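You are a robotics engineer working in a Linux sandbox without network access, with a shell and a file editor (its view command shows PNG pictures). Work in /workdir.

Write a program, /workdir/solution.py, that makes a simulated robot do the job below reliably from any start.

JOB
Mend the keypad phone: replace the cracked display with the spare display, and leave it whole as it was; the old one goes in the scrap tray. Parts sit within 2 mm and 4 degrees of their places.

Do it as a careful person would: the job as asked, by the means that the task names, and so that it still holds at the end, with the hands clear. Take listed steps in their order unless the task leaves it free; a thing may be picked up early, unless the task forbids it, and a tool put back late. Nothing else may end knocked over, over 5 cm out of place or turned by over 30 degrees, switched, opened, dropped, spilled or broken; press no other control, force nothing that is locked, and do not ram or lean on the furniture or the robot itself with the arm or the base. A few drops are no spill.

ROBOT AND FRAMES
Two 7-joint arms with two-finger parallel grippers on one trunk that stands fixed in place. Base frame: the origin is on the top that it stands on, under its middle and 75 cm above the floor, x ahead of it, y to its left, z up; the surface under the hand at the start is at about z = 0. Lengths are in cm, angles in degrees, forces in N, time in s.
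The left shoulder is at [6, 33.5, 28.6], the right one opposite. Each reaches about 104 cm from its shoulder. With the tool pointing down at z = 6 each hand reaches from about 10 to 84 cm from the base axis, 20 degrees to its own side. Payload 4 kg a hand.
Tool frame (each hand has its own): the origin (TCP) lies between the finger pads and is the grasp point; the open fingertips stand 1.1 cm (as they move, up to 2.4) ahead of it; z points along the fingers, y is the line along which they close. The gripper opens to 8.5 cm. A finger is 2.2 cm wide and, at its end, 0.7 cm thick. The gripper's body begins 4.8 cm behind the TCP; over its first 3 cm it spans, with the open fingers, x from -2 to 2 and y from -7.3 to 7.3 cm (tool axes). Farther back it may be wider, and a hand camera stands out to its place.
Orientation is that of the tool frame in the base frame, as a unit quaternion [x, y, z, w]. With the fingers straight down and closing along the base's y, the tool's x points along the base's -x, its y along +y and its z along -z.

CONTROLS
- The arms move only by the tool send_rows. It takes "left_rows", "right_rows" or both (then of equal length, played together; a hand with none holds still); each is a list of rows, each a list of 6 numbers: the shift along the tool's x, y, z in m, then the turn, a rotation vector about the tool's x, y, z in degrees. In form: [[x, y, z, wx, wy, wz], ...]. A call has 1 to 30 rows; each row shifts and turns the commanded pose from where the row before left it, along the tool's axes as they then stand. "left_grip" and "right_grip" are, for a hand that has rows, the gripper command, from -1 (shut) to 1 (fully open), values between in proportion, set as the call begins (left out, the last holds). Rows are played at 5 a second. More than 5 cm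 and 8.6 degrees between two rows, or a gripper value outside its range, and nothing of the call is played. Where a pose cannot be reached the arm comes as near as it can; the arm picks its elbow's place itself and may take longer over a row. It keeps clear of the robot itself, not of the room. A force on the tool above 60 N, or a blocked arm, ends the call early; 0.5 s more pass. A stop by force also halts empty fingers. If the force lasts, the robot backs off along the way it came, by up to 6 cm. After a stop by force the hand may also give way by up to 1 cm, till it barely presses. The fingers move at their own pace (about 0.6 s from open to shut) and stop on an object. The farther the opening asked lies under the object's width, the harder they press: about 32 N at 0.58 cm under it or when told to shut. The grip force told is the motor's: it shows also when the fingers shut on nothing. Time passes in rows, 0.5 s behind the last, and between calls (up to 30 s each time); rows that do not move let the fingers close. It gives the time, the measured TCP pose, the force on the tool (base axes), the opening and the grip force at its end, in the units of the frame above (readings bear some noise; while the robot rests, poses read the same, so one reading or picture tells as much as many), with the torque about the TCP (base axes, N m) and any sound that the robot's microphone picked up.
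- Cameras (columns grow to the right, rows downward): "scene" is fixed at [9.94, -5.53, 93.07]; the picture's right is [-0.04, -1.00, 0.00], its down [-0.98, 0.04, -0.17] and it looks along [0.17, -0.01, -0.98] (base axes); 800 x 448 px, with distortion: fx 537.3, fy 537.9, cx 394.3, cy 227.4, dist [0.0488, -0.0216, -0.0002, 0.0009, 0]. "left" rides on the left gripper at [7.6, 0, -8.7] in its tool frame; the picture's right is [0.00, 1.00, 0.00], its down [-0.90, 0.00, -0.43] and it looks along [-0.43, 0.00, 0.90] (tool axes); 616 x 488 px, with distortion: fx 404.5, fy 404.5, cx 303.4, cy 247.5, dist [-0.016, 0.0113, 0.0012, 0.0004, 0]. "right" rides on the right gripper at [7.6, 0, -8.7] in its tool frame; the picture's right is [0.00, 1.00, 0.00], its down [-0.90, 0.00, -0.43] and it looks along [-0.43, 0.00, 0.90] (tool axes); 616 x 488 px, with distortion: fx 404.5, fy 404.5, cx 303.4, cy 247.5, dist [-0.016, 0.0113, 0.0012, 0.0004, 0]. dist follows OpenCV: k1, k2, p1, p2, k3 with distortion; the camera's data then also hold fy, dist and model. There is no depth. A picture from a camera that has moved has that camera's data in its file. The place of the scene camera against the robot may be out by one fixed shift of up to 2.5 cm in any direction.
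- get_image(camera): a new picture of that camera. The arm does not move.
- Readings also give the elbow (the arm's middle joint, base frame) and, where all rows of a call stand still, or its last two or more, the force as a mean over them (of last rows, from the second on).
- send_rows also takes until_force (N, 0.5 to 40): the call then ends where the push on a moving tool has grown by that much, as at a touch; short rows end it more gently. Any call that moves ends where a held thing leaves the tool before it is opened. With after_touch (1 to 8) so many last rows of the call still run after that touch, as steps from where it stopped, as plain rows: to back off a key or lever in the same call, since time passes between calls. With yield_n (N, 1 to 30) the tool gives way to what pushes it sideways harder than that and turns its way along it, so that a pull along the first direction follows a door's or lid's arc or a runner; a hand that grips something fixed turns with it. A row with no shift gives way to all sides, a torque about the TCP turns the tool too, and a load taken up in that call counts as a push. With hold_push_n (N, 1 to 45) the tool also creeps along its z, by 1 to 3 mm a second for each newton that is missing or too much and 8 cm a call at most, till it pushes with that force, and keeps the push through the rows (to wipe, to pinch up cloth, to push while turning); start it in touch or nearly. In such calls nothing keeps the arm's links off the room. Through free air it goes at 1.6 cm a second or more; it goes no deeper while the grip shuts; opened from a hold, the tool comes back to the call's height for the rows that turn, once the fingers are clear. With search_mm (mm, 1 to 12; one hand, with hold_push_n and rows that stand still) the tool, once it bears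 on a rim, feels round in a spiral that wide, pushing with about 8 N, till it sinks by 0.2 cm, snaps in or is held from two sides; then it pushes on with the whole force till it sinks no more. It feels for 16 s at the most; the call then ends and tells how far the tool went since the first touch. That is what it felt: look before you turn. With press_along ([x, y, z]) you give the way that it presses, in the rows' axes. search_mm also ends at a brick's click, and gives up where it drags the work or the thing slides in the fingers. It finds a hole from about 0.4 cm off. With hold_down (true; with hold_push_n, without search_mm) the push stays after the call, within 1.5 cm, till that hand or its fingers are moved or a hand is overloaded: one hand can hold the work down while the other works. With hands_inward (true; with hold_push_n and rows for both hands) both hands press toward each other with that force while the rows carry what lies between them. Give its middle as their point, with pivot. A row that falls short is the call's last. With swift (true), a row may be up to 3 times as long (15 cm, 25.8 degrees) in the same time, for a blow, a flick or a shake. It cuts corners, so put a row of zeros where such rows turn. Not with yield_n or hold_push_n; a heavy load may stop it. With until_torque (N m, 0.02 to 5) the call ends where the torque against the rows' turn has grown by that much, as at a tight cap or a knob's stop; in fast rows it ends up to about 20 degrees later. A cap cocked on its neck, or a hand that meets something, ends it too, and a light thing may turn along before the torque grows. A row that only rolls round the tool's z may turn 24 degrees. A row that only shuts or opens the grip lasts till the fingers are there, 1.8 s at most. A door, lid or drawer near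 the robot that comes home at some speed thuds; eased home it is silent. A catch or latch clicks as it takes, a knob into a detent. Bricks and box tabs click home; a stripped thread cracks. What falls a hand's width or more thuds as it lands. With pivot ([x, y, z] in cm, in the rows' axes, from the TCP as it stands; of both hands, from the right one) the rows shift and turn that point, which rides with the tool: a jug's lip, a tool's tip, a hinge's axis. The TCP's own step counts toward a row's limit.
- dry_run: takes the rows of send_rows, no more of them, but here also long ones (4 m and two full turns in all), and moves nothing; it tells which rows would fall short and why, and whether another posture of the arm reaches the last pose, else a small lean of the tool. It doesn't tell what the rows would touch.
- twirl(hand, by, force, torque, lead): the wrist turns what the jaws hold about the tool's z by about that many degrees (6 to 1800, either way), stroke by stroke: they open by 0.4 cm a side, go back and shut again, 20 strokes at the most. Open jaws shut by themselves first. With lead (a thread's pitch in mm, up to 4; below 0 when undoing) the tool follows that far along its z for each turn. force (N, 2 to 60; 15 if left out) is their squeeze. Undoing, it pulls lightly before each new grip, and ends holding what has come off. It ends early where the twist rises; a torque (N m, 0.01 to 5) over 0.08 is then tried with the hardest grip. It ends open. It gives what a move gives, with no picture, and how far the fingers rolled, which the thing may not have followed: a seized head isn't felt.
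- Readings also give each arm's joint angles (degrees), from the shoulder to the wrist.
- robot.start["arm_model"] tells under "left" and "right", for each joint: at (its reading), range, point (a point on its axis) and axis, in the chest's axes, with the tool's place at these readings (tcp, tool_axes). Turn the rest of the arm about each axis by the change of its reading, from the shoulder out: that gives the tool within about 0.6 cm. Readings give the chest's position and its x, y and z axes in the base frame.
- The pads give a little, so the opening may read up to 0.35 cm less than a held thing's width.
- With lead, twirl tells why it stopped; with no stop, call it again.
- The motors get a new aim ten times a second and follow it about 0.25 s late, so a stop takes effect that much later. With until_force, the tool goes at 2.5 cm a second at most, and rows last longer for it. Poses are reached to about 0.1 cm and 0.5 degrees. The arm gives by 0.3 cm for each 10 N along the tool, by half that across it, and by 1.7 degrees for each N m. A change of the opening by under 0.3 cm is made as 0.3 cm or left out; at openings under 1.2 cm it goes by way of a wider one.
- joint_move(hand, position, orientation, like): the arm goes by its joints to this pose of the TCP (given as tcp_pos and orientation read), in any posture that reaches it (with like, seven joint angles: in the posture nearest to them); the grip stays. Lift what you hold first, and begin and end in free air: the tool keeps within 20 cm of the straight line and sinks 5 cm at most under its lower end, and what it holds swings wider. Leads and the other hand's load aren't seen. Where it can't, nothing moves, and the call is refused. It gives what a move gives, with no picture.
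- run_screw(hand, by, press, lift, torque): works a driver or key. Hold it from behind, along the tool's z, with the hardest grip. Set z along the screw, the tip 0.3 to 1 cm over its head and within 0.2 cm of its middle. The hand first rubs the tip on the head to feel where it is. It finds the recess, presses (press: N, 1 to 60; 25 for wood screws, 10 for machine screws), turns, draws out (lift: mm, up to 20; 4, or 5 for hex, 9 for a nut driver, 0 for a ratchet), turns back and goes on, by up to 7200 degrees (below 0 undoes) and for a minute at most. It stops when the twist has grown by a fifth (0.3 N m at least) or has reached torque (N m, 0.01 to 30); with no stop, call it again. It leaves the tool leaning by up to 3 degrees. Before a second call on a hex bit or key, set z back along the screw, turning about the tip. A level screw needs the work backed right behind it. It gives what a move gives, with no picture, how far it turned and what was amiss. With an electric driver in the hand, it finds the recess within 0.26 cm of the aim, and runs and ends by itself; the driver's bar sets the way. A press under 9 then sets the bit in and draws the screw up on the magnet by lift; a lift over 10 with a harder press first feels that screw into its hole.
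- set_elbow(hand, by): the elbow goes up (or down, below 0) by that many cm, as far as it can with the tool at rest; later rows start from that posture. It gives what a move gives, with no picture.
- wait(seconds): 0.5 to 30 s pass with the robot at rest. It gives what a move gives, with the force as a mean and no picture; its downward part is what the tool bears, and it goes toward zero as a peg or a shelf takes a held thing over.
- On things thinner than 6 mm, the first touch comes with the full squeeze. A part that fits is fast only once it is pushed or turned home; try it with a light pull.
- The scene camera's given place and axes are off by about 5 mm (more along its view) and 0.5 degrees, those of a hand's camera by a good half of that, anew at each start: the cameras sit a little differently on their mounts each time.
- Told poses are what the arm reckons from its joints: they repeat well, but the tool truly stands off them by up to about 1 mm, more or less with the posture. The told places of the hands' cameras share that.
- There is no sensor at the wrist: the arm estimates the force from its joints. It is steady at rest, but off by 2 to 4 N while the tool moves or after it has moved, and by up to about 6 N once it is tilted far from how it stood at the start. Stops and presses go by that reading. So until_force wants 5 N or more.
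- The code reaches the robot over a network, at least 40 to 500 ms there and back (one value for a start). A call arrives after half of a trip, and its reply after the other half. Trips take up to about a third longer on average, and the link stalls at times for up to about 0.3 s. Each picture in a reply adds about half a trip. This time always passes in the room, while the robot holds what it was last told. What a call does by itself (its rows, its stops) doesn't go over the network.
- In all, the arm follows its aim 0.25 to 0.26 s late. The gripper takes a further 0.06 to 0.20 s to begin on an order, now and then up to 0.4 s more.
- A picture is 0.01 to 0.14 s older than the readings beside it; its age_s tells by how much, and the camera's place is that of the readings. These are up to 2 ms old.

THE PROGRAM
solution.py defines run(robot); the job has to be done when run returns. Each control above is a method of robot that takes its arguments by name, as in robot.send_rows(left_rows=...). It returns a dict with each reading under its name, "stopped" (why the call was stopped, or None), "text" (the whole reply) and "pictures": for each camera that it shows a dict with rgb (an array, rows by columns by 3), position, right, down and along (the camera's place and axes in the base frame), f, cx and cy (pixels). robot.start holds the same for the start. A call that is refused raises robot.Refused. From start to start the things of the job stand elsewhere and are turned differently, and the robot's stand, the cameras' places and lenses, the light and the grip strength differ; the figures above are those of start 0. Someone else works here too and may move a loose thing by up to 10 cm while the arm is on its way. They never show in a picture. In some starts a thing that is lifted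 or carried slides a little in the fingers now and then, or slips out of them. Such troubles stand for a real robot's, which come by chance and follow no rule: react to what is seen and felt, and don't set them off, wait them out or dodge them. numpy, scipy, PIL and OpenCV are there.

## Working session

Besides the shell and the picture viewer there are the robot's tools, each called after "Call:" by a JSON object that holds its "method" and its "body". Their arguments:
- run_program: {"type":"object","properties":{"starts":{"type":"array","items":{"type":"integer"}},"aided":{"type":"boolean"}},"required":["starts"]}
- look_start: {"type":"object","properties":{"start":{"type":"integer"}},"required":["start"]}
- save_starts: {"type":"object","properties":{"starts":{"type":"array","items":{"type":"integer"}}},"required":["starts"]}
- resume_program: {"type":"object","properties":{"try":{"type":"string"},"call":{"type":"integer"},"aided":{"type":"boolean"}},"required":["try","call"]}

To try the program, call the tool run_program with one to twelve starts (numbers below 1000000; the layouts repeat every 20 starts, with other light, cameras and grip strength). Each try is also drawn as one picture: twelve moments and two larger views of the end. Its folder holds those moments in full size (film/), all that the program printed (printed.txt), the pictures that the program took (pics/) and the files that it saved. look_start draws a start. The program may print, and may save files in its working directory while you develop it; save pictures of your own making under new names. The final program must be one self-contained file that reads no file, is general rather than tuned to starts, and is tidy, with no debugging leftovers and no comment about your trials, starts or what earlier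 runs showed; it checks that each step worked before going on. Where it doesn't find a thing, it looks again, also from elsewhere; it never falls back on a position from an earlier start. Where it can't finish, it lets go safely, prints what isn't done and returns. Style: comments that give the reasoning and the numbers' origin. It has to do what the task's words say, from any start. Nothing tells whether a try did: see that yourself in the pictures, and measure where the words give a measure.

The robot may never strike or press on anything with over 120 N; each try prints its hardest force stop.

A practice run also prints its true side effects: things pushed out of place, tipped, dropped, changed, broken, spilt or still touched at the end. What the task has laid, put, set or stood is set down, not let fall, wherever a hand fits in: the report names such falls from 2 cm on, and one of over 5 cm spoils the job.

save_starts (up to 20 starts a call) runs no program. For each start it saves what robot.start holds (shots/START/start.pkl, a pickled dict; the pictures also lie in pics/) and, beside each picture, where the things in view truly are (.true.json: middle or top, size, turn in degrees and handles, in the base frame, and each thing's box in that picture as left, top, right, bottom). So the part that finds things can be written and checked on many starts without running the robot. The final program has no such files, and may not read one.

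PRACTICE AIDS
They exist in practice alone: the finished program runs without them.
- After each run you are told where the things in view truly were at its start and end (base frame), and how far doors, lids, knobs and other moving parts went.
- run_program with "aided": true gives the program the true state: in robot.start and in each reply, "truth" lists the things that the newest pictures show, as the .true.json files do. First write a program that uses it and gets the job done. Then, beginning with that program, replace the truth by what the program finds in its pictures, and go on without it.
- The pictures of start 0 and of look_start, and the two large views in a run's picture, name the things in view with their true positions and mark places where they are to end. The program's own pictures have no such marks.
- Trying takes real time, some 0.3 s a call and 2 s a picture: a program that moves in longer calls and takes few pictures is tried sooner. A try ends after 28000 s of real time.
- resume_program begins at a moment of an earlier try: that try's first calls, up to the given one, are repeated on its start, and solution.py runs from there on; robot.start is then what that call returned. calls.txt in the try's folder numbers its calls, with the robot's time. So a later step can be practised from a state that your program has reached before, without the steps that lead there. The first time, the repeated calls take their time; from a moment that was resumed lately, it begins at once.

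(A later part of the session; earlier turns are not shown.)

```bash
cd /workdir && sed -n 420,860p solution.py
```

```text
        ends = view.project(carry(self.pose, [[0, 0, 0], [1, 0, 0]]))
        lengthwise = abs(ways @ (ends[1] - ends[0])) > 0.7 * np.linalg.norm(ends[1] - ends[0])
        self.match = min(hit[group].sum() / (worth[group].sum() + 1) for group in (lengthwise, ~lengthwise))
        if len(model.patches):
            rgb, seen = view.sample(view.project(carry(self.pose, model.patches[:, :3]))[None])
            shares = colour_shares(rgb)[model.patches[:, 3].astype(int), 0, np.arange(len(model.patches))]
            self.match *= ramp((shares[seen[0]].sum() + 0.5) / (seen.sum() + 1), 0.1, 0.5)


def scan(view, model, guess, radius, swing, count, faint=False):
    """The likeliest poses in the plane of a guess, within a radius and a swing in yaw of it.

    For a faint thing, busy places are marked down: their many strong edges would outdo its own."""
    size = np.hypot(model.length, model.width) / 2
    cell = max(0.1, radius / 150, size / 60)
    margin, span = int(1.3 * size / cell) + 3, int(radius / cell)
    rgb, seen, (slope_x, slope_y), plain = view.slopes(guess, (margin + span) * cell, cell)
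    shares, plain, layers = colour_shares(rgb), np.where(seen, plain, 0.7), {}

    def layer(inner, outer=None, way=None):
        """How well each cell shows a colour, or an edge that faces one of 16 ways.  Hidden cells count a little."""
        if (inner, outer, way) not in layers:
            score = shares[inner]
            if way is not None:
                x, y = np.cos(way * np.pi / 8), np.sin(way * np.pi / 8)
                contrast = np.maximum(np.linalg.norm(x * slope_x + y * slope_y, axis=2)
                                      - 0.7 * np.linalg.norm(y * slope_x - x * slope_y, axis=2), 0)
                beyond = 1 - 0.6 * score if COLOURS[outer] == "any" else shares[outer]
                aside = np.round([1.3 * x, 1.3 * y]).astype(int)
                score = (contrast / (contrast + 0.05) * (0.15 + 0.85 * np.roll(score, aside, (0, 1)))
                         * (0.15 + 0.85 * np.roll(beyond, -aside, (0, 1))))
                score = cv2.blur(cv2.dilate(score.astype(np.float32), np.ones((3, 3))), (3, 3))
            layers[inner, outer, way] = np.where(seen, score, 0.25).astype(np.float32)
        return layers[inner, outer, way]

    edges, patches = model.edges[::1 + len(model.edges) // 70], model.patches
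    eye = carry(inverse(guess), view.camera[:3, 3])
    stride = np.degrees(2 * cell / size)
    best, best_yaw = np.zeros((2, 2 * span + 1, 2 * span + 1), np.float32)
    for yaw in stride * np.arange(-int(swing / stride), int(swing / stride) + 1):
        places = carry(turn(z=yaw), np.vstack([edges[:, :3], patches[:, :3]]))
        places += (eye - places) * (places[:, 2:] / (places[:, 2:] - eye[2]))    # as seen on the plane
        cells = np.clip(np.round(places[:, :2] / cell).astype(int) + margin, 0, 2 * margin)
        ways = np.round((np.arctan2(edges[:, 7], edges[:, 6]) + np.radians(yaw)) * 8 / np.pi).astype(int) % 16
        keys = [*zip(*edges[:, 10:].astype(int).T, ways), *zip(patches[:, 3].astype(int))]
        total = np.zeros_like(best)
        for (row, column), key in zip(cells, keys):
            total += layer(*key)[row:row + len(best), column:column + len(best)]
        if faint:
            cells = np.round(carry(turn(z=yaw), model.plain)[:, :2] / cell).astype(int) + margin
            total *= sum(plain[row:row + len(best), column:column + len(best)] for row, column in cells) ** 2
        best_yaw[total > best] = yaw
        best = np.maximum(best, total)
    poses = []
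    while len(poses) < count and best.max() > 0:
        row, column = np.unravel_index(best.argmax(), best.shape)
        poses.append(guess @ shift((row - span) * cell, (column - span) * cell) @ turn(z=best_yaw[row, column]))
        cv2.circle(best, (int(column), int(row)), int(0.3 * size / cell), 0, -1)
    return poses


GOOD_MATCH = 0.62   # a right pose matches 0.75 to 1, a wrong one about 0.5 or less,
SURE_MATCH = 0.74   # but the best of a whole table's wrong ones nearly 0.7
LEVEL = (1, 1, 0.3, 0.5, 0.5, 10)       # spreads for a thing that lies flat at about the guessed height
LOOSE = (1, 1, 1, 15, 15, 10)           # and for one that may lie anyhow


def anything(view, pose):
    return True


def find(view, model, guess, radius, swing, spread=LOOSE, sight=0.45, rises=(0,), accept=anything, least=GOOD_MATCH):
    """The model's pose near a guess (or that much higher), or None."""
    def fitted(seeds, spread=spread, **options):
        fits = [Fit(view, model, seed, spread, **options) for seed in seeds]
        return [fit for fit in fits if fit.sight > sight and accept(view, fit.pose)]

    def rank(fit):
        return fit.match + 0.2 * fit.sight

    count = 1 if radius < 1 else 3
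    seeds = [scan(view, model, shift(z=rise) @ guess, radius, swing, count) for rise in rises]
    fits = fitted(sum(seeds, []))
    if len(model.plain) and swing == 180:   # the bezel is faint on the table, and so nearly square that any side fits
        faint = scan(view, model, shift(z=model.height) @ guess, radius, swing, count, faint=True)
        turned = [scan(view, model, seed @ turn(z=yaw), 0.9, 10, 1)[0] for seed in faint for yaw in (0, 90, 180, 270)]
        fits += fitted(turned, LEVEL, reaches=(3, 2, 2))
    if radius < 3:      # where the guess is good, a short reach keeps the fit off the neighbours' edges
        fits += fitted([guess, seeds[0][0]], reaches=(3, 2, 2))
    fits.sort(key=rank, reverse=True)
    if spread is LOOSE and not (fits and fits[0].match > 0.75):
        # A thing that leans, or lies higher or lower than guessed, looks stretched in the guess's plane.
        planes = []
        for centre in [fit.pose for fit in fits[:1] if fit.match > 0.25] + [poses[0] for poses in seeds]:
            sightline = view.camera[:3, 3] - centre[:3, 3]
            planes += [centre @ turn(*lean) for lean in ((0, 15), (0, -15), (15, 0), (-15, 0))]
            planes += [shift(*(sightline * step)) @ centre for step in (-0.06, 0.06)]
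        fits += fitted(scan(view, model, plane, 0.9, 10, 1)[0] for plane in planes)
    fits.sort(key=rank, reverse=True)
    return fits[0].pose if fits and fits[0].match > least else None


def crack_share(view, pose):
    """The share of a display's screen that thin bright lines cover."""
    rgb, seen = view.plan(pose @ shift(0.15), 1.6, 1.3, 0.04)
    lines = cv2.morphologyEx(rgb.max(axis=2), cv2.MORPH_TOPHAT, np.ones((9, 9)))
    return np.sum((lines > 0.12) & seen) / (seen.sum() + 1)


def is_bezel(view, pose):
    """A bare display or a keypad has much the outline of a bezel, but not its four plain grey bars."""
    _, seen, _, plain = view.slopes(pose, 3.0, 0.1)
    cells = tuple(np.round((BEZEL.plain[:, :2] + 3.0) / 0.1).astype(int).T)
    return (plain * seen)[cells].sum() > 0.7 * seen[cells].sum()


def area_in_tray(view, tray):
    """How many square cm of the tray's floor are seen not to be yellow; a display has 16, either side up."""
    rgb, seen = view.plan(tray @ shift(z=-1.4), 5.0, 4.5, 0.1)
    hue, saturation, _ = np.moveaxis(cv2.cvtColor(np.maximum(rgb, 1e-3), cv2.COLOR_RGB2HSV), -1, 0)
    return 0.01 * np.sum(seen & ((saturation < 0.4) | (abs(hue - HUES["yellow"]) > 30)))


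def is_bare(view, pose, half_x, half_y):
    """Whether a rectangle is in sight and of one even colour; soft shadows don't count."""
    rgb, seen = view.plan(pose, half_x, half_y, 0.1)
    rgb = np.log(cv2.GaussianBlur(rgb, (0, 0), 1.5).clip(0) + 0.1)
    return seen.all() and np.linalg.norm(np.gradient(rgb, axis=(0, 1)), axis=0).max() < 0.04


def is_display_back(view, pose):
    """A display's back is plain, and about as bright as the table, which no screen is."""
    return is_bare(view, pose, 1.8, 1.4) and view.plan(pose, 1.8, 1.4, 0.1)[0].mean() > 0.8


# ------------------------------------------------------------------ the hand

class Trouble(Exception):
    """A step went wrong; another attempt may put it right."""


DOWN = turn(y=180)      # fingers straight down, closing along y, the camera on the robot's side
OPEN = 8.5
TOUCH = 6.0             # the arm's force reading is off by up to 4 N while it moves
# Each arm's joint angles in a posture that reaches the whole work: elbow up and out, wrist well off its stops.
POSTURES = {"left": [10, 25, -30, 85, 12, 80, 140], "right": [-50, 35, -90, 115, 35, 70, 130]}


def tip_reach(width):
    """How far the fingertips stand ahead of the TCP at an opening (measured by touching the table)."""
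    return np.interp(width, [0, 2, 3.6, 4.2, 5, 6, 7, OPEN], [2.44, 2.44, 2.32, 2.25, 2.11, 1.92, 1.66, 1.1])


def apart(a, b):
    """The distance and the angle between two poses."""
    between = inverse(a) @ b
    return np.linalg.norm(between[:3, 3]), np.linalg.norm(angles(between))


class Hand:
    def __init__(self, robot, side, sounds):
        self.robot, self.side = robot, side
        self.sounds = sounds    # what the microphone picks up during its moves goes onto this list
        self.outward = 1 if side == "left" else -1
        self.shoulder = np.array([6.0, 33.5 * self.outward])
        self.load = None        # the part that it holds
        self.grip = None        # the way it took that part
        self.hold = None        # and the part's pose in the tool frame
        self.read(robot.start)
        self.aim = self.tool    # the commanded pose, from which the next rows go on
        self.mount = inverse(self.tool) @ View(robot.start["pictures"][side]).camera
        self.calibrated = False
        self.depth_fix = 0.0    # its grips go that much deeper: the camera's height may still be 1 mm off

    def read(self, reply):
        self.tool = shift(*reply[self.side + "_tcp_pos"])
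        self.tool[:3, :3] = Rotation.from_quat(reply[self.side + "_orientation"]).as_matrix()
        self.width = reply[self.side + "_grip_width"]
        self.squeeze = reply[self.side + "_finger_force"]
        self.wrist_bend = reply[self.side + "_joint angles"][5]
        self.sounds += [line for line in reply["text"].splitlines() if line.startswith("heard")]
        self.stopped = reply["stopped"] or ""
        if self.stopped:
            self.aim = self.tool
        if self.load and not self.grips():
            part, self.load = self.load, None
            part.pose, part.sure = self.tool @ self.hold, False
            raise Trouble(f"the {part.name} slipped out of the fingers")

    def grips(self):
        """Empty fingers close on to the opening asked, and stop pressing."""
        return self.squeeze > 5 and self.width > self.grip.width - 0.4

    def send(self, rows, **options):
        try:
            self.read(self.robot.send_rows(**{self.side + "_rows": rows}, **options))
        except self.robot.Refused as refusal:
            raise Trouble(f"a move was refused: {refusal}")

    def rows(self, target, step):
        """A straight way to a target; a row may go 5 cm and 8.6 degrees."""
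        way = inverse(self.aim) @ target
        distance, angle = apart(self.aim, target)
        count = max(1, int(np.ceil(distance / step)), int(np.ceil(angle / 8)))
        spin = angles(way) / count
        return [[*map(float, carry(turn(*(-i * spin)), way[:3, 3]) / count / 100), *map(float, spin)]
                for i in range(count)]

    def move(self, target, step=4.0, touch=None, width=None):
        """One go toward a target; with touch, it ends at that much added force.  Tells if it was stopped."""
        options = {} if touch is None else {"until_force": touch}
        if width is not None:
            options[self.side + "_grip"] = 2 * width / OPEN - 1
        rows, self.aim = self.rows(target, step), target
        for first in range(0, len(rows), 30):
            self.send(rows[first:first + 30], **options)
            if self.stopped:
                return True
        # The arm ends up to 0.6 mm and 0.25 degrees off its aim, differently each time; correcting
        # all of that would only make it hunt.  Where it ends far off, the aim has been set back to it.
        distance, angle = apart(target, self.tool)
        way, share = inverse(target) @ self.tool, 1.0 if distance > 0.2 or angle > 1 else 0.3
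        self.aim = target @ shift(*(share * way[:3, 3])) @ turn(*(share * angles(way)))
        return False

    def go(self, target, step=4.0, within=0.3, touch=None, width=None):
        """Move through free air and make sure of arriving."""
        for _ in range(4):
            stopped = self.move(target, step, touch, width)
            distance, angle = apart(self.tool, target)
            if distance < within and angle < 2:
                return
            if stopped and "left the tool" not in self.stopped:
                break
        if distance > 0.4 or angle > 2:
            raise Trouble(f"the hand ended {distance:.1f} cm and {angle:.0f} degrees short of its aim")

    def set_width(self, width):
        self.send([[0.0] * 6], **{self.side + "_grip": 2 * width / OPEN - 1})

    def out_of_ring(self, pose, nearest, farthest):
        """The level way by which a pose lies outside a ring round the shoulder."""
        way = pose[:2, 3] - self.shoulder
        return way * (1 - np.clip(np.linalg.norm(way), nearest, farthest) / np.linalg.norm(way))

    def in_ring(self, pose):
        """Upright and near the table, the hand gets to within 23 to 69.5 of its shoulder; 1 is kept in hand."""
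        return not self.out_of_ring(pose, 24, 68.5).any()

    def reaches(self, target):
        try:
            return "every row" in self.robot.dry_run(**{self.side + "_rows": self.rows(target, 4.0)[:30]})["text"]
        except self.robot.Refused:
            return False

    def lifted(self, pose, floor, width=OPEN):
        """A tool pose, raised as far as needed for the fingertips and the load to be above a floor."""
        width = min(width, self.width)
        points = block((-1.1, 1.1), (-width / 2 - 0.7, width / 2 + 0.7), [tip_reach(width)])
        if self.load:
            points = np.vstack([points, carry(self.hold, self.load.model.corners())])
        return shift(z=max(0.0, floor - carry(pose, points)[:, 2].min())) @ pose

    def rise(self, floor, width=OPEN, step=4.0):
        above = self.lifted(self.tool, floor, width)
        if apart(self.tool, above)[0] > 0.15:
            self.go(above, step)

    def travel(self, target, floor, width=None):
        """Up, then across to a target (or to above it), keeping over a floor; the opening changes on the way."""
        narrowest = OPEN if width is None else width
        self.rise(floor, narrowest)
        self.go(self.lifted(target, floor, narrowest), width=width)

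    def enter(self):
        """To a place high over the work, from where the way to either is clear of the own shoulder."""
        self.go(shift(30, 10 * self.outward, 28) @ DOWN, within=1)

    def park(self):
        """The arms don't avoid each other, so the idle one waits far out on its own side."""
        place = shift(28, 52 * self.outward, 38) @ turn(z=40 * self.outward) @ DOWN
        self.go(place, within=1)
        if self.side == "right":    # it may stand with its elbow in and its wrist wound up, with little way left
            self.take_posture(place)

    def take_posture(self, place):
        with suppress(self.robot.Refused):
            self.read(self.robot.joint_move(hand=self.side, position=place[:3, 3].tolist(), like=POSTURES[self.side],
                                            orientation=Rotation.from_matrix(place[:3, :3]).as_quat().tolist()))
            self.aim = self.tool

    def untangle(self):
        """A leaning grip can take the wrist through straight, and bent backwards it soon meets its stops."""
        with suppress(Trouble):
            self.rise(36)       # a move by the joints may sink by 5, and the leaflet is 26.5 high
        self.take_posture(shift(30, 20 * self.outward, 38) @ DOWN)

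    def look(self):
        picture = self.robot.get_image(camera=self.side)["pictures"][self.side]
        view = View(picture, self.tool @ self.mount)
        tip, half = tip_reach(self.width), self.width / 2
        for side in (-1, 1):        # the pads, and the links behind them
            view.hide(carry(self.tool, block((-1.13, 1.13), side * (half + np.array([0, 0.8])), (tip, tip - 3.8))))
            view.hide(carry(self.tool, np.vstack([
                block((-0.8, 0.8), side * (half + np.array([0.3, 1.6])), [tip - 1]),
                block((-1.7, 1.1), side * (half + np.array([0.3, 3.2])), [tip - 6])])))
        return view

    def seen_mount(self, view):
        """The camera sits up to 9 mm off its told place.  A picture of the open fingers tells where."""
        view = View(view.picture, view.camera)
        fit = Fit(view, FINGERS, self.tool, (0.5, 0.5, 0.5, 0.6, 0.3, 0.6), (36, 24, 16, 10, 6, 4, 3, 2))
        return inverse(fit.pose) @ view.camera if fit.match > 0.4 else None


# ------------------------------------------------------------------ the job

class Grip:
    """A way to take a part: its width there, the opening that goes round it, how far under its top
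    the fingertips go, and where.  Endwise, the fingers close along the part's length."""

    def __init__(self, width, opening, depth, place=(0, 0), endwise=False):
        self.width, self.opening, self.depth, self.endwise = width, opening, depth, endwise
        self.pose = shift(*place, tip_reach(width) - depth) @ turn(z=90 * endwise) @ DOWN    # the tool's, on the part


class Part:
    def __init__(self, name, model, seat, play, grips, presser=None, accept=anything):
        self.name, self.model = name, model
        self.held_model = model                     # its looks in the grip
        self.accept = accept                        # tells it from its look-alike
        self.other_face = None                      # model and test for its underside, if that may lie up
        self.seat = shift(seat[0], 0, seat[1])      # its pose on the board
        self.play = play                            # how far to a side it can lie on its seat
        self.grips, self.grip = grips, grips[0]     # the first fits its seat; the others serve where a side is blocked
        self.presser = presser                      # if it snaps on: the opening that puts a fingertip on each side
        self.pose, self.sure = None, False          # where it was last, and whether it should still be there
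        self.state = "seated"                       # or "stowed", "scrapped", or "astray" from its grip till then
        self.heights = None                         # of its corners over the seat, as first seen in the phone
        self.misses = 0                             # failed grips in a row

    def swap_faces(self):
        (self.model, self.accept), self.other_face = self.other_face, (self.model, self.accept)
        self.held_model = self.model

    def room(self, pose, endwise=False):
        """Its outline at a pose, with half of the gap that a finger needs to either side, or the whole at its ends."""
        return outline(pose, self.model.length / 2 + (1.3 if endwise else 0.3), self.model.width / 2 + 0.7)

    def offset(self, pose):
        """For a pose in the phone's frame: its worst corner's sideways miss of the seat, and each corner's height."""
        corners = self.model.corners()[1::2]
        errors = carry(inverse(self.seat) @ pose, corners) - corners
        return abs(errors[:, :2]).max(), errors[:, 2]


CRACKED = 0.03          # cracks cover about a tenth of the broken screen
PROUD = 0.065           # a part on its seat's rim stands 1 mm high, one that has not snapped 1.4 mm
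BOARD_HEIGHT = 1.95     # over the table
CARRY, HOVER = 3.3, 4.2     # the phone's keys, the highest things about, are 2.7 high; a fall from here is short
ATTEMPTS = 12
# Points on the table to look at, one after the other, for a thing that is not where it was.
OUTLOOKS = [(28, 0), (26, 18), (26, -20), (38, 10), (38, -16), (16, 8), (16, -12), (30, 32)]


class Job:
    def __init__(self, robot):
        self.sounds = []            # since the last part was gripped
        self.left, self.right = Hand(robot, "left", self.sounds), Hand(robot, "right", self.sounds)
        self.hand = self.left       # the one at work
        # The keypad is held by its keys, just above its thin base; the displays at their very foot,
        # since the rounded fingertips ride over an edge that they overlap by less than 2 mm.  Where a side
        # is blocked, the two frames are taken by one bar: end to end, the bezel would tip over its tongue.
        self.cover = Part("cover", COVER, (0, 0.639), 0.11, presser=4.2,
                          grips=[Grip(5.0, 6.0, 0.62)] + [Grip(0.55, 1.55, 0.62, (-1.9, y)) for y in (-2.21, 2.21)]
                          + [Grip(0.85, 1.85, 0.62, (-5.37, 0), endwise=True)])
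        self.keypad = Part("keypad", KEYPAD, (-2.63, 0.746), 0.065,
                           grips=[Grip(3.7, 4.7, 0.36), Grip(4.5, 5.3, 0.36, endwise=True)])
        self.bezel = Part("bezel", BEZEL, (2.696, 0.443), 0.09, presser=3.3, accept=is_bezel,
                          grips=[Grip(4.3, 5.1, 0.42)] + [Grip(0.58, 1.58, 0.42, (0.1, y)) for y in (-1.88, 1.88)]
                          + [Grip(0.54, 1.54, 0.42, (2.25, 0), endwise=True)])
        self.cracked = Part("cracked display", DISPLAY, (2.68, 0.42), 0.06,
                            grips=[Grip(3.6, 4.15, 0.52), Grip(4.4, 5.2, 0.42, endwise=True)],
                            accept=lambda view, pose: crack_share(view, pose) > CRACKED)
        self.spare = Part("spare display", DISPLAY, (2.68, 0.42), 0.06,
                          grips=[Grip(3.6, 4.4, 0.42), Grip(4.4, 5.2, 0.42, endwise=True)],
                          accept=lambda view, pose: crack_share(view, pose) < CRACKED)
        self.cracked.other_face = DISPLAY_BACK, is_display_back     # scrap may go into the tray either side up
        self.spare.state = "stowed"
        self.stack = [self.spare, self.bezel, self.keypad, self.cover]      # the mended phone, from the bottom
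        self.phone = self.mat = self.tray = None
        self.table = 0.0
        self.overviews = []     # pictures from high up, to tell bare places by
        self.taken = []         # places that turned out not to be free

    def steps(self):
        """Each step starts from however things are, and does nothing more where it is done already."""
        yield "find the phone, the mat and the tray", self.get_ready
        for part in self.stack[:0:-1]:
            yield f"take off the {part.name}", lambda part=part: self.take_off(part)
        yield "put the cracked display in the scrap tray", self.scrap
        for part in self.stack:
            yield f"fit the {part.name}", lambda part=part: self.put_in(part)

    def waiting(self):
        return [part for part in self.stack if part.state == "stowed"]

    # ---- looking

    def ready_hand(self):
        """Looking for things wants an empty hand whose camera's place is known."""
        if self.hand.load:
            self.stow()
        if self.hand.wrist_bend < 0:
            self.hand.untangle()
        mounts = []
        for point in [] if self.hand.calibrated else OUTLOOKS:
            mount = self.hand.seen_mount(self.overview(point, 32))
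            if mount is not None:
                for other in mounts:
                    if apart(mount, other)[0] < 0.08:       # two pictures agree on it
                        self.hand.mount, self.hand.calibrated = (mount + other) / 2, True
                        return
                mounts.append(mount)
        if not self.hand.calibrated:
            raise Trouble("the fingers can't be made out")

    def choose_hand(self, pose):
        """The left hand does all that it can, so that one camera sees a part before and after.  The right
        one takes over close to the left shoulder, far from it, and past the left wrist's stop at -50 degrees."""
        hand = self.left if self.left.in_ring(pose) and yaw_of(pose) > -50 else self.right
        if hand is not self.hand:
            self.withdraw()
            self.hand.park()
            self.hand = hand
            hand.enter()
            self.ready_hand()

    def overview(self, point, distance):
        """A picture of a point on the table from that far above, or from as near to there as is easy to reach."""
        # The camera is 7.6 short of the TCP and 8.7 over it; at 17 degrees the point shows above the fingers.
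```

```bash
cd /workdir && sed -n 860,1334p solution.py
```

```text
        # The camera is 7.6 short of the TCP and 8.7 over it; at 17 degrees the point shows above the fingers.
        # Beyond x = 38 stands the leaflet.
        hand = self.hand
        target = shift(min(point[0] + 7.6 - 0.3 * distance, 38), point[1], self.table + distance - 8.7) @ DOWN
        hand.rise(self.table + 8)
        with suppress(Trouble):     # by the other arm's foot it ends short; the picture from there will do
            hand.go(shift(*-hand.out_of_ring(target, 26, 61)) @ target, within=1, width=OPEN)
        self.overviews.append(hand.look())
        return self.overviews[-1]

    def seek(self, name, model, near, tops, accept=anything, **options):
        """Look for a thing: round where it was, from two heights, and then all over the table."""
        self.ready_hand()
        looks = [] if near is None else [(near[:2, 3], 19, 11, GOOD_MATCH), (near[:2, 3], 30, 18, SURE_MATCH)]
        # The leaflet, which shows the same parts, stands at x = 42 to 50; nothing real is behind its foot.
        farthest = 45 if near is None else max(45, near[0, 3] + 3)
        swing = 90 if model is DISPLAY_BACK else 180    # a plain rectangle is taken the way round that suits the wrist

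        def likely(view, pose):
            return (-0.7 < pose[2, 3] - self.table < 5 and tilt_of(pose) < 50 and pose[0, 3] < farthest
                    and accept(view, pose))

        for point, distance, radius, least in looks + [(point, 32, 20, SURE_MATCH) for point in OUTLOOKS]:
            pose = find(self.overview(point, distance), model, shift(*point, self.table), radius, swing,
                        rises=tops, accept=likely, least=least, **options)
            if pose is not None:
                return pose
        raise Trouble(f"the {name} is nowhere to be seen")

    def seek_part(self, part):
        # From afar, the keypad can pass for a cracked display and the bezel for its back.
        others = [other.pose for other in self.waiting() if part is self.cracked]

        def accept(view, pose):
            return part.accept(view, pose) and all(apart(pose, other)[0] > 1.5 for other in others)

        # It may lie on the table or the mat, on the ribs or the fixture's plate, or on the phone.
        tops = part.model.height + np.array([0.15, 1.05, 2.1])
        try:
            pose = self.seek(part.name, part.model, part.pose, tops, accept)
            if part is self.bezel:      # from afar its tongue hardly shows, so it can seem turned
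                pose = self.seek(part.name, part.model, pose, tops, accept)
        except Trouble:
            if part.other_face and part.state == "astray":      # it may have turned over as it fell
                part.swap_faces()
            raise
        if part.misses and apart(pose, part.pose)[0] > 2:       # it was moved; the grips were not at fault
            part.misses = 0
        part.pose, part.sure = pose, True

    def seek_level(self, name, model, near):
        """A big flat thing seen in part can be mistaken, so it gets a second look from right above."""
        rough = self.seek(name, model, near, [model.height], spread=LEVEL, sight=0.25)
        return levelled(self.seek(name, model, rough, [model.height], spread=LEVEL, sight=0.5))

    def hover(self, part):
        return max(self.table + HOVER, carry(part.pose, part.model.corners())[:, 2].max() + 1)

    def flat_if_possible(self, view, part, pose):
        """Beside another thing's edge, a part that lies flat on the table or the mat can seem to lean, higher up."""
        if tilt_of(pose) < 3:
            return pose
        least = max(0.85, Fit(view, part.model, pose, LOOSE, (2,)).match - 0.03)
        sightline = pose[:3, 3] - view.camera[:3, 3]
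        for ground in (0, MAT.height):
            drop = self.table + ground + part.model.height - pose[2, 3]
            sunk = levelled(shift(*sightline * drop / sightline[2]) @ pose)
            fit = max((Fit(view, part.model, sunk @ shift(x, y), (1, 1, 0.05, 0.5, 0.5, 3), (3, 2, 2))
                       for x in (-0.15, 0, 0.15) for y in (-0.15, 0, 0.15)), key=lambda fit: fit.match)
            if fit.match > least:
                return fit.pose
        return pose

    def locate(self, part):
        """Bring an open hand over a part and measure where it lies; gives the picture."""
        self.ready_hand()
        for _ in range(5):
            if not part.sure:
                self.seek_part(part)
            self.choose_hand(part.pose)
            self.hand.travel(levelled(part.pose) @ part.grip.pose, self.hover(part), part.grip.opening)
            view = self.hand.look()
            pose = find(view, part.model, part.pose, 2.0, 15, accept=part.accept)
            # A part that leans can be mistaken for one that lies otherwise, but then it seems to reach into the table.
            part.sure = pose is not None and carry(pose, part.model.corners())[:, 2].min() > self.table - 1
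            if part.sure:
                pose = self.flat_if_possible(view, part, pose)
                distance, angle = apart(pose, part.pose)
                part.pose = pose
                if distance < 0.6 and angle < 5:
                    return view
        raise Trouble(f"the {part.name} can't be made out from close by")

    def watch_load(self, needed=True):
        """Measure how the held part lies in the fingers now; gives the picture."""
        hand, part = self.hand, self.hand.load
        view = hand.look()
        part.pose = hand.tool @ hand.hold
        pose = find(view, part.held_model, part.pose, 0.9, 6, sight=0.35)
        if pose is None:
            pose = find(view, part.held_model, part.pose, 3.0, 30, rises=(0, -0.8))
        if pose is not None:
            hand.hold, part.pose = inverse(hand.tool) @ pose, pose
        elif needed:        # setting it down by touch can do without
            raise Trouble(f"the {part.name} can't be made out in the fingers")
        return view

    def watch_phone(self, view, part):
        """Measure the phone in the picture that shows a part over it; gives the part's offset from its seat.

        The phone has a few mm of play in its fixture, so only the phone's own features will do."""
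        for near, far, right, left in part.model.solids:
            view.hide(carry(part.pose, block((near, far), (right, left), (-part.model.height / 2, 0))))
        under = [other for other in (self.bezel, self.keypad) if other.state == "seated" and other is not part]
        model = draw_board(pads=self.keypad not in under)
        for other in under:
            model.add(other.model, other.seat)
        pose = find(view, model, levelled(self.phone), 0.7, 3, LEVEL, sight=0.15)
        if pose is None:
            raise Trouble(f"the phone can't be made out under the {part.name}")
        self.phone = pose
        return part.offset(inverse(pose) @ part.pose)

    def check_seat(self, part):
        """Look at a part that lies loose; gives its miss of the seat and how far its highest corner stands proud."""
        view = self.locate(part)
        if apart(part.pose, self.phone @ part.seat)[0] > 1:
            return np.inf, np.inf
        miss, heights = self.watch_phone(view, part)
        return miss, (heights - part.heights).max()

    # ---- picking up and setting down

    def hindered(self, part, grip):
        """Whether a finger would come down on another thing, or on the ground beside a part that leans."""
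        tool = part.pose @ grip.pose
        # A finger is 2.2 wide and about 1.1 thick; at the height of the tray's rim it is 0.7 thicker.
        fingers = [outline(tool @ shift(y=side * (grip.opening / 2 + 0.55)), 1.2, 0.55) for side in (-1, 1)]
        things = [TRAY.outline(self.tray, 0.7)]
        things += [other.model.outline(other.pose) for other in self.waiting()]
        if part.pose[2, 3] < self.table + PLATE.height + 0.2:
            things.append(PLATE.outline(self.phone))
        # Its tip lands up to 1.1 from the part's side, and has to get 0.3 under the part's top.
        return (part.model.height - 1.1 * abs(tool[2, 1]) < 0.3
                or any(overlap(finger, thing) for finger in fingers for thing in things))

    def plan_grip(self, part):
        """The grip to try next, and how far aside and how much deeper than usual; each grip gets two tries in turn."""
        grips = part.grips[:1] if part.state == "seated" else part.grips
        if part.state == "astray":      # having fallen, it may lean on something or lie against it
            grips = sorted(grips, key=lambda grip: self.hindered(part, grip))
        rounds, index = divmod(part.misses // 2, len(grips))
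        aside = (0, 0, -0.9, 0.9)[rounds % 4] * (grips[index].width > 1)
        deeper = self.hand.depth_fix
        # A thin part is gripped down to what it fell on, unless that is another part, which would come along.
        if part.state == "astray" and part.model.height < 0.5:
            if any(overlap(outline(part.pose, 1, 1), other.model.outline(other.pose)) for other in self.waiting()):
                deeper -= 0 if part.misses % 2 else 0.1
            else:
                deeper += 0.8 if rounds or part.misses % 2 else 0.12
        return grips[index], aside, deeper

    def nudge(self, part):
        """Push a part off what it leans on: downhill, by its upper edge, with shut fingers."""
        hand = self.hand
        downhill = part.pose[:2, 2] / np.linalg.norm(part.pose[:2, 2])
        corners = carry(part.pose, part.model.corners()[1::2])
        way = downhill * (((part.pose[:2, 3] - corners[:, :2]) @ downhill).max() + 1.3)     # they are 2.2 wide
        height = np.sort(corners[:, 2])[2:].mean() - part.model.height + tip_reach(0)
        behind = shift(*(part.pose[:2, 3] - way), height) @ turn(z=yaw_of(part.pose)) @ DOWN
        part.sure, part.misses = False, 0
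        hand.travel(behind, self.hover(part), 0)
        landed = hand.move(behind, step=0.2, touch=TOUCH)
        hand.move(shift(*way, 0.1 * landed) @ hand.aim, step=0.2, touch=2 * TOUCH)

    def pick(self, part):
        """Grip a part that has just been located, and lift it."""
        if part.misses >= 4 and tilt_of(part.pose) > 15:    # two grips have failed
            self.nudge(part)
            self.locate(part)
        hand = self.hand
        grip, aside, deeper = self.plan_grip(part)
        part.misses += 1
        # Small tilts are the fit's noise.
        target = (part.pose if tilt_of(part.pose) > 3 else levelled(part.pose)) @ grip.pose @ shift(aside)
        pitch = angles(inverse(target) @ levelled(part.pose) @ grip.pose)[1]
        if abs(pitch) > 20:     # too steep for the wrist; about the closing line, the pads don't mind half of it
            tips = shift(z=tip_reach(grip.width))
            target = target @ tips @ turn(y=pitch / 2) @ inverse(tips)
        if grip.endwise and hand is self.right:     # each wrist turns farther one way
            target = target @ turn(z=180)
        if grip is not part.grip:
            hand.travel(target, self.hover(part), grip.opening)
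        fallen = part.state == "astray"     # so something higher may stand beside it
        hand.go(target @ shift(z=-grip.depth - 0.4), step=1.0, within=0.15, touch=2 * TOUCH if fallen else None)
        hand.move(target @ shift(z=deeper), step=0.12, touch=TOUCH)
        if grip.depth + (inverse(target) @ hand.tool)[2, 3] < (0.15 if fallen else 0.25):
            self.taken.append(outline(part.pose, 1, 1))
            part.misses += part.misses % 2      # no second try of this grip
            raise Trouble(f"a finger landed on something beside the {part.name}")
        hand.grip = grip
        hand.set_width(max(grip.width - 0.75, 0))       # 0.6 under its width gives the full squeeze
        if not hand.grips() or hand.width > grip.width + 0.3:
            if not fallen:      # too high, they ride over the part; too deep, they catch what is under it
                hand.depth_fix = np.clip(hand.depth_fix + (-0.08 if hand.grips() else 0.08), -0.16, 0.16)
            hand.set_width(grip.opening)
            raise Trouble(f"the fingers closed badly on the {part.name}")
        hand.load, hand.hold = part, inverse(hand.tool) @ part.pose
        part.state, part.misses = "astray", 0
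        self.sounds.clear()
        if part.pose[2, 3] < self.table + 1:
            self.slide_clear(PLATE, self.phone)
            self.slide_clear(TRAY, self.tray)
        hand.move(shift(z=1.0) @ hand.aim, step=0.25)       # slowly: a snapped part lets go with a jerk
        hand.rise(self.table + CARRY)
        if part is self.keypad:
            part.held_model = draw_squeezed_keypad(hand.squeeze, grip.endwise)
        self.watch_load(needed=False)

    def slide_clear(self, thing, pose):
        """Draw the held part away from the plate (it stands on feet) or the tray (it has a lip) by the shortest way."""
        hand = self.hand
        corners = carry(inverse(pose) @ hand.tool @ hand.hold, hand.load.model.corners())[:, :2]
        signs = np.sign(corners.mean(axis=0))
        depths = np.array([thing.length, thing.width]) / 2 + 0.5 - (corners * signs).min(axis=0)
        axis = depths.argmin()
        if 0 < depths[axis] < 3:    # any farther in, it lies in the tray
            way = pose[:2, axis] * signs[axis] * depths[axis]
            hand.move(shift(*way, 0.1) @ hand.aim, step=0.2, touch=2 * TOUCH)

    def fetch(self, part):
        if self.hand.load is not part:
            view = self.locate(part)
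            if part.heights is None:        # the fit's own errors, up to 0.8 mm, are the same when it is put back
                part.heights = self.watch_phone(view, part)[1].clip(-0.08, 0.08)
                if part is self.cracked:
                    self.spare.heights = part.heights
            self.pick(part)

    def release(self):
        part, self.hand.load = self.hand.load, None
        part.pose, part.sure = self.hand.tool @ self.hand.hold, True
        self.hand.set_width(self.hand.grip.opening)

    def lower(self, target):
        """Lower the hand till its load rests; tells whether that was down at the target."""
        hand = self.hand
        ground = carry(target @ hand.hold, hand.load.model.corners())[:, 2].min()
        first = hand.lifted(target, ground)     # fingertips that stand out under the load may land first
        touched = hand.move(shift(z=0.5) @ first, step=0.4, touch=TOUCH)
        # Stretched out, the arm gives by about 0.5 before it feels the touch.
        touched = touched or hand.move(shift(z=-1.0) @ target, step=0.12, touch=TOUCH)
        return touched and hand.tool[2, 3] < first[2, 3] + 0.3

    def free_place(self, part):
        """Where a part can wait: on the mat if there is room in reach, or else on the table by the phone."""
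        hand = self.hand
        # The ribs take three parts side by side; a short part lies across two ribs.
        rib_x = RIBS[1] if part is self.cover else (RIBS[1] + RIBS[2]) / 2
        grounds = [self.mat @ shift(rib_x, y, RIB_HEIGHT) for y in (5.2, -6.6, -0.9)]
        grounds += [self.mat @ shift(-6.6, y) for y in (5, 1.6)]    # the flat, clear of the spare's stand
        on_mat = len(grounds)
        level = shift(*self.phone[:2, 3], self.table) @ turn(z=yaw_of(self.phone))
        ribs = outline(self.mat @ shift(RIBS[1]), 3.5, 8.5)         # orange on orange, they hardly show
        around = (level @ shift(x, y) for x in range(-12, 9) for y in range(-20, 25))
        grounds += sorted((pose for pose in around if not overlap(part.room(pose), ribs)),
                          key=lambda pose: apart(pose, level)[0])
        # An open finger reaches 0.8 beyond a part's room; the phone may lie a few mm off the middle of its plate.
        blocked = [PLATE.outline(level, 1.3), TRAY.outline(self.tray, 1.2)] + self.taken
        blocked += [other.room(other.pose) for other in self.stack + [self.cracked] if other is not part]
        for wary in (True, False):      # failing a place that was seen to be bare, the touch on the way down will tell
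            for index, ground in enumerate(grounds):
                place, room = ground @ shift(z=part.model.height), part.room(ground, hand.grip.endwise)
                if (not any(overlap(room, other) for other in blocked)
                        and (index < on_mat or not wary or any(
                            is_bare(view, ground, part.model.length / 2 + 0.5, part.model.width / 2 + 1.2)
                            for view in self.overviews))
                        and hand.in_ring(place) and hand.reaches(place @ inverse(hand.hold))):
                    return place
        self.taken.clear()      # they may be free by now
        raise Trouble(f"there is no free place for the {part.name}")

    def stow(self):
        """Set the held part down, away from the phone, and see where it lies."""
        hand, part = self.hand, self.hand.load
        place = self.free_place(part)
        hand.travel(place @ inverse(hand.hold), self.table + CARRY)
        self.watch_load(needed=False)       # it may have slid on the way
        hand.travel(place @ inverse(hand.hold), self.table + CARRY)
        if not self.lower(place @ inverse(hand.hold)):
            self.taken.append(outline(place, 1, 1))
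            raise Trouble(f"the place for the {part.name} was not as expected")
        self.release()
        self.locate(part)
        part.state = "stowed"

    # ---- the steps

    def get_ready(self):
        if self.phone is not None:
            return
        # The hands start close over the standing leaflet (26.5 high): up first, then back.
        self.right.rise(33)
        self.right.park()
        self.left.rise(33)
        self.left.enter()
        self.seek_part(self.cover)
        self.mat = self.seek_level("parts mat", MAT, None)
        self.spare.pose = self.mat @ shift(-5.5, -4.5)      # the mat's stand for a spare part
        self.seek_part(self.spare)
        self.tray = self.seek_level("scrap tray", TRAY, None)
        self.locate(self.cover)
        self.phone = levelled(self.cover.pose) @ inverse(self.cover.seat)
        self.table = self.phone[2, 3] - BOARD_HEIGHT
        for part in (self.keypad, self.bezel, self.cracked):
            part.pose, part.sure = self.phone @ part.seat, True

    def take_off(self, part):
        if part.state == "stowed" and not part.sure:
            self.locate(part)
            if overlap(part.model.outline(part.pose), PLATE.outline(self.phone)):
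                part.state = "astray"
        if part.state != "stowed":
            self.fetch(part)
            self.stow()

    def check_tray(self):
        """Find the tray anew; tells whether the cracked display lies in it, at least two thirds in sight."""
        self.tray = self.seek_level("scrap tray", TRAY, self.tray)
        if self.cracked.state != "seated" and area_in_tray(self.overviews[-1], self.tray) > 11:
            self.cracked.state = "scrapped"
        return self.cracked.state == "scrapped"

    def scrap(self):
        part = self.cracked
        if self.check_tray():
            return
        self.fetch(part)
        for _ in range(4):
            self.hand.travel(self.tray_target(), self.table + CARRY)
            tray = find(self.watch_load(needed=False), TRAY, self.tray, 11, 90, LEVEL, sight=0.2)
            if tray is None:
                raise Trouble("the scrap tray is not where it was")
            shifted, self.tray = apart(tray, self.tray)[0], levelled(tray)
            if shifted < 1:
                break
        if not self.lower(self.tray_target()):
            raise Trouble("the display did not come to rest on the tray's floor")
        self.release()
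        if not self.check_tray():
            raise Trouble("the cracked display is not in the tray")

    def tray_target(self):
        """The tool's pose that has the held part on the tray's floor, 0.4 over the table."""
        hand = self.hand
        # Half turned along the arm, the hand keeps its camera clear of the other arm's foot.  Where the tray
        # is too far or too near, it leans, so that the wrist (33 up the tool) stays within easy reach.
        x, y = self.tray[:2, 3] - hand.shoulder
        lean_x, lean_y = np.degrees(hand.out_of_ring(self.tray, 27, 66) / 33)
        place = shift(*self.tray[:2, 3], -10) @ turn(lean_y, -lean_x) @ turn(z=np.degrees(np.arctan2(y, x)) / 2)
        return hand.lifted(place @ inverse(hand.hold), self.table + 0.4)

    def put_in(self, part):
        """Bring a part onto its seat, from wherever it is, and see that it sits as low as at first."""
        def sits():     # after a snap the picture only has to rule out a gross fault
            return miss < part.play + 0.04 and proud < (2 * PROUD if part.presser and self.snapped() else PROUD)

        for other in self.stack[:self.stack.index(part):-1]:
            self.take_off(other)
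        miss, proud = (np.inf, np.inf) if self.hand.load is part else self.check_seat(part)
        if not sits():
            if self.hand.load is not part:
                self.pick(part)
            self.insert(part)
            miss, proud = self.check_seat(part)
        for force in (24, 32) if part.presser else ():
            if miss < part.play + 0.04 and proud < 0.3 and not self.snapped():
                self.press(part, force)
                miss, proud = self.check_seat(part)
        if not sits():
            raise Trouble(f"the {part.name} is not down on its seat")
        part.state = "seated"
        if part is self.keypad:     # it serves as a mark for the cover, wherever in its play it has come to lie
            lies = inverse(self.phone) @ part.pose
            part.seat = shift(*lies[:2, 3], part.seat[2, 3]) @ turn(z=yaw_of(lies))

    def snapped(self):
        return any("snap" in sound for sound in self.sounds)

    def insert(self, part):
        """Set the held part into its seat, and let go."""
        hand = self.hand

        def over_seat(height):
            return self.phone @ part.seat @ shift(z=height) @ inverse(hand.hold)

        def check_hold():
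            slid = part.grip.pose @ hand.hold
            if (hand.grip is not part.grip or apart(slid, np.eye(4))[1] > 7
                    or abs(slid[0, 3]) > 0.25 * part.model.length or abs(slid[2, 3]) > 0.25):
                self.stow()
                raise Trouble(f"the {part.name} needs a new grip")

        check_hold()
        hand.travel(over_seat(0), self.table + CARRY)
        self.watch_phone(self.watch_load(), part)
        check_hold()
        for attempt in range(8):
            hand.move(over_seat(0.7), step=0.4, touch=8)
            if attempt == 0:
                self.watch_phone(self.watch_load(), part)
                hand.move(over_seat(0.6), touch=8)
            # On a slow way straight down the arm keeps to its line within about 0.2 mm.
            hand.move(over_seat(-0.6), step=0.1, touch=TOUCH)
            miss, heights = self.watch_phone(self.watch_load(), part)
            # A snap part rests 1.5 mm high.  Beside a display, the fingertips land first, on its seat's rim.
            if miss < 0.8 * part.play + 0.004 * attempt and heights.mean() < (0.55 if part is self.spare else 0.27):
                break
        else:
            raise Trouble(f"the {part.name} won't go onto its seat")
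        if part.presser:
            hand.move(shift(z=-1.4) @ hand.aim, step=0.1, touch=24 if part is self.cover else 18)
        self.release()

    def press(self, part, force):
        """Press a part home with a fingertip on each of its sides."""
        hand = self.hand
        top = levelled(part.pose) @ shift(z=tip_reach(part.presser)) @ DOWN
        hand.go(shift(z=0.6) @ top, step=1.0, width=part.presser)
        hand.move(shift(z=-2.0) @ top, step=0.1, touch=force)

    # ---- the end

    def put_away(self):
        if self.hand.load:
            self.stow()

    def let_go(self):
        """The last resort for a part that is still held: straight down till it rests."""
        if self.hand.load:
            self.hand.move(shift(z=-6) @ self.hand.aim, step=0.15, touch=TOUCH)
            self.release()

    def withdraw(self):
        self.hand.rise(self.table + 8)
        self.hand.enter()


def run(robot):
    job = Job(robot)
    steps = list(job.steps())
    done, failures = 0, [0] * len(steps)
    while done < len(steps) and max(failures) < ATTEMPTS:
        name, step = steps[done]
        try:
            step()
            done += 1
        except Trouble as trouble:
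            print(f"{name}: {trouble}")
            failures[done] += 1
            if failures[done] % 3 == 0 and done > 0:    # the fault may lie with the part underneath,
                done -= 1
                for part in job.waiting():              # or with one that has got into the way
                    part.sure = False
    for step in (job.put_away, job.let_go, job.withdraw):
        try:
            step()
        except Trouble as trouble:
            print(f"at the end: {trouble}")
    if done < len(steps):
        print(f"Not done: gave up trying to {steps[failures.index(ATTEMPTS)][0]}.")
        print("Not in the phone:", ", ".join(part.name for part in job.stack if part.state != "seated") or "nothing")
        print("The cracked display is", "in" if job.cracked.state == "scrapped" else "not in", "the scrap tray.")
    else:
        print("The phone is whole again with the spare display, and the cracked one is in the scrap tray.")
```

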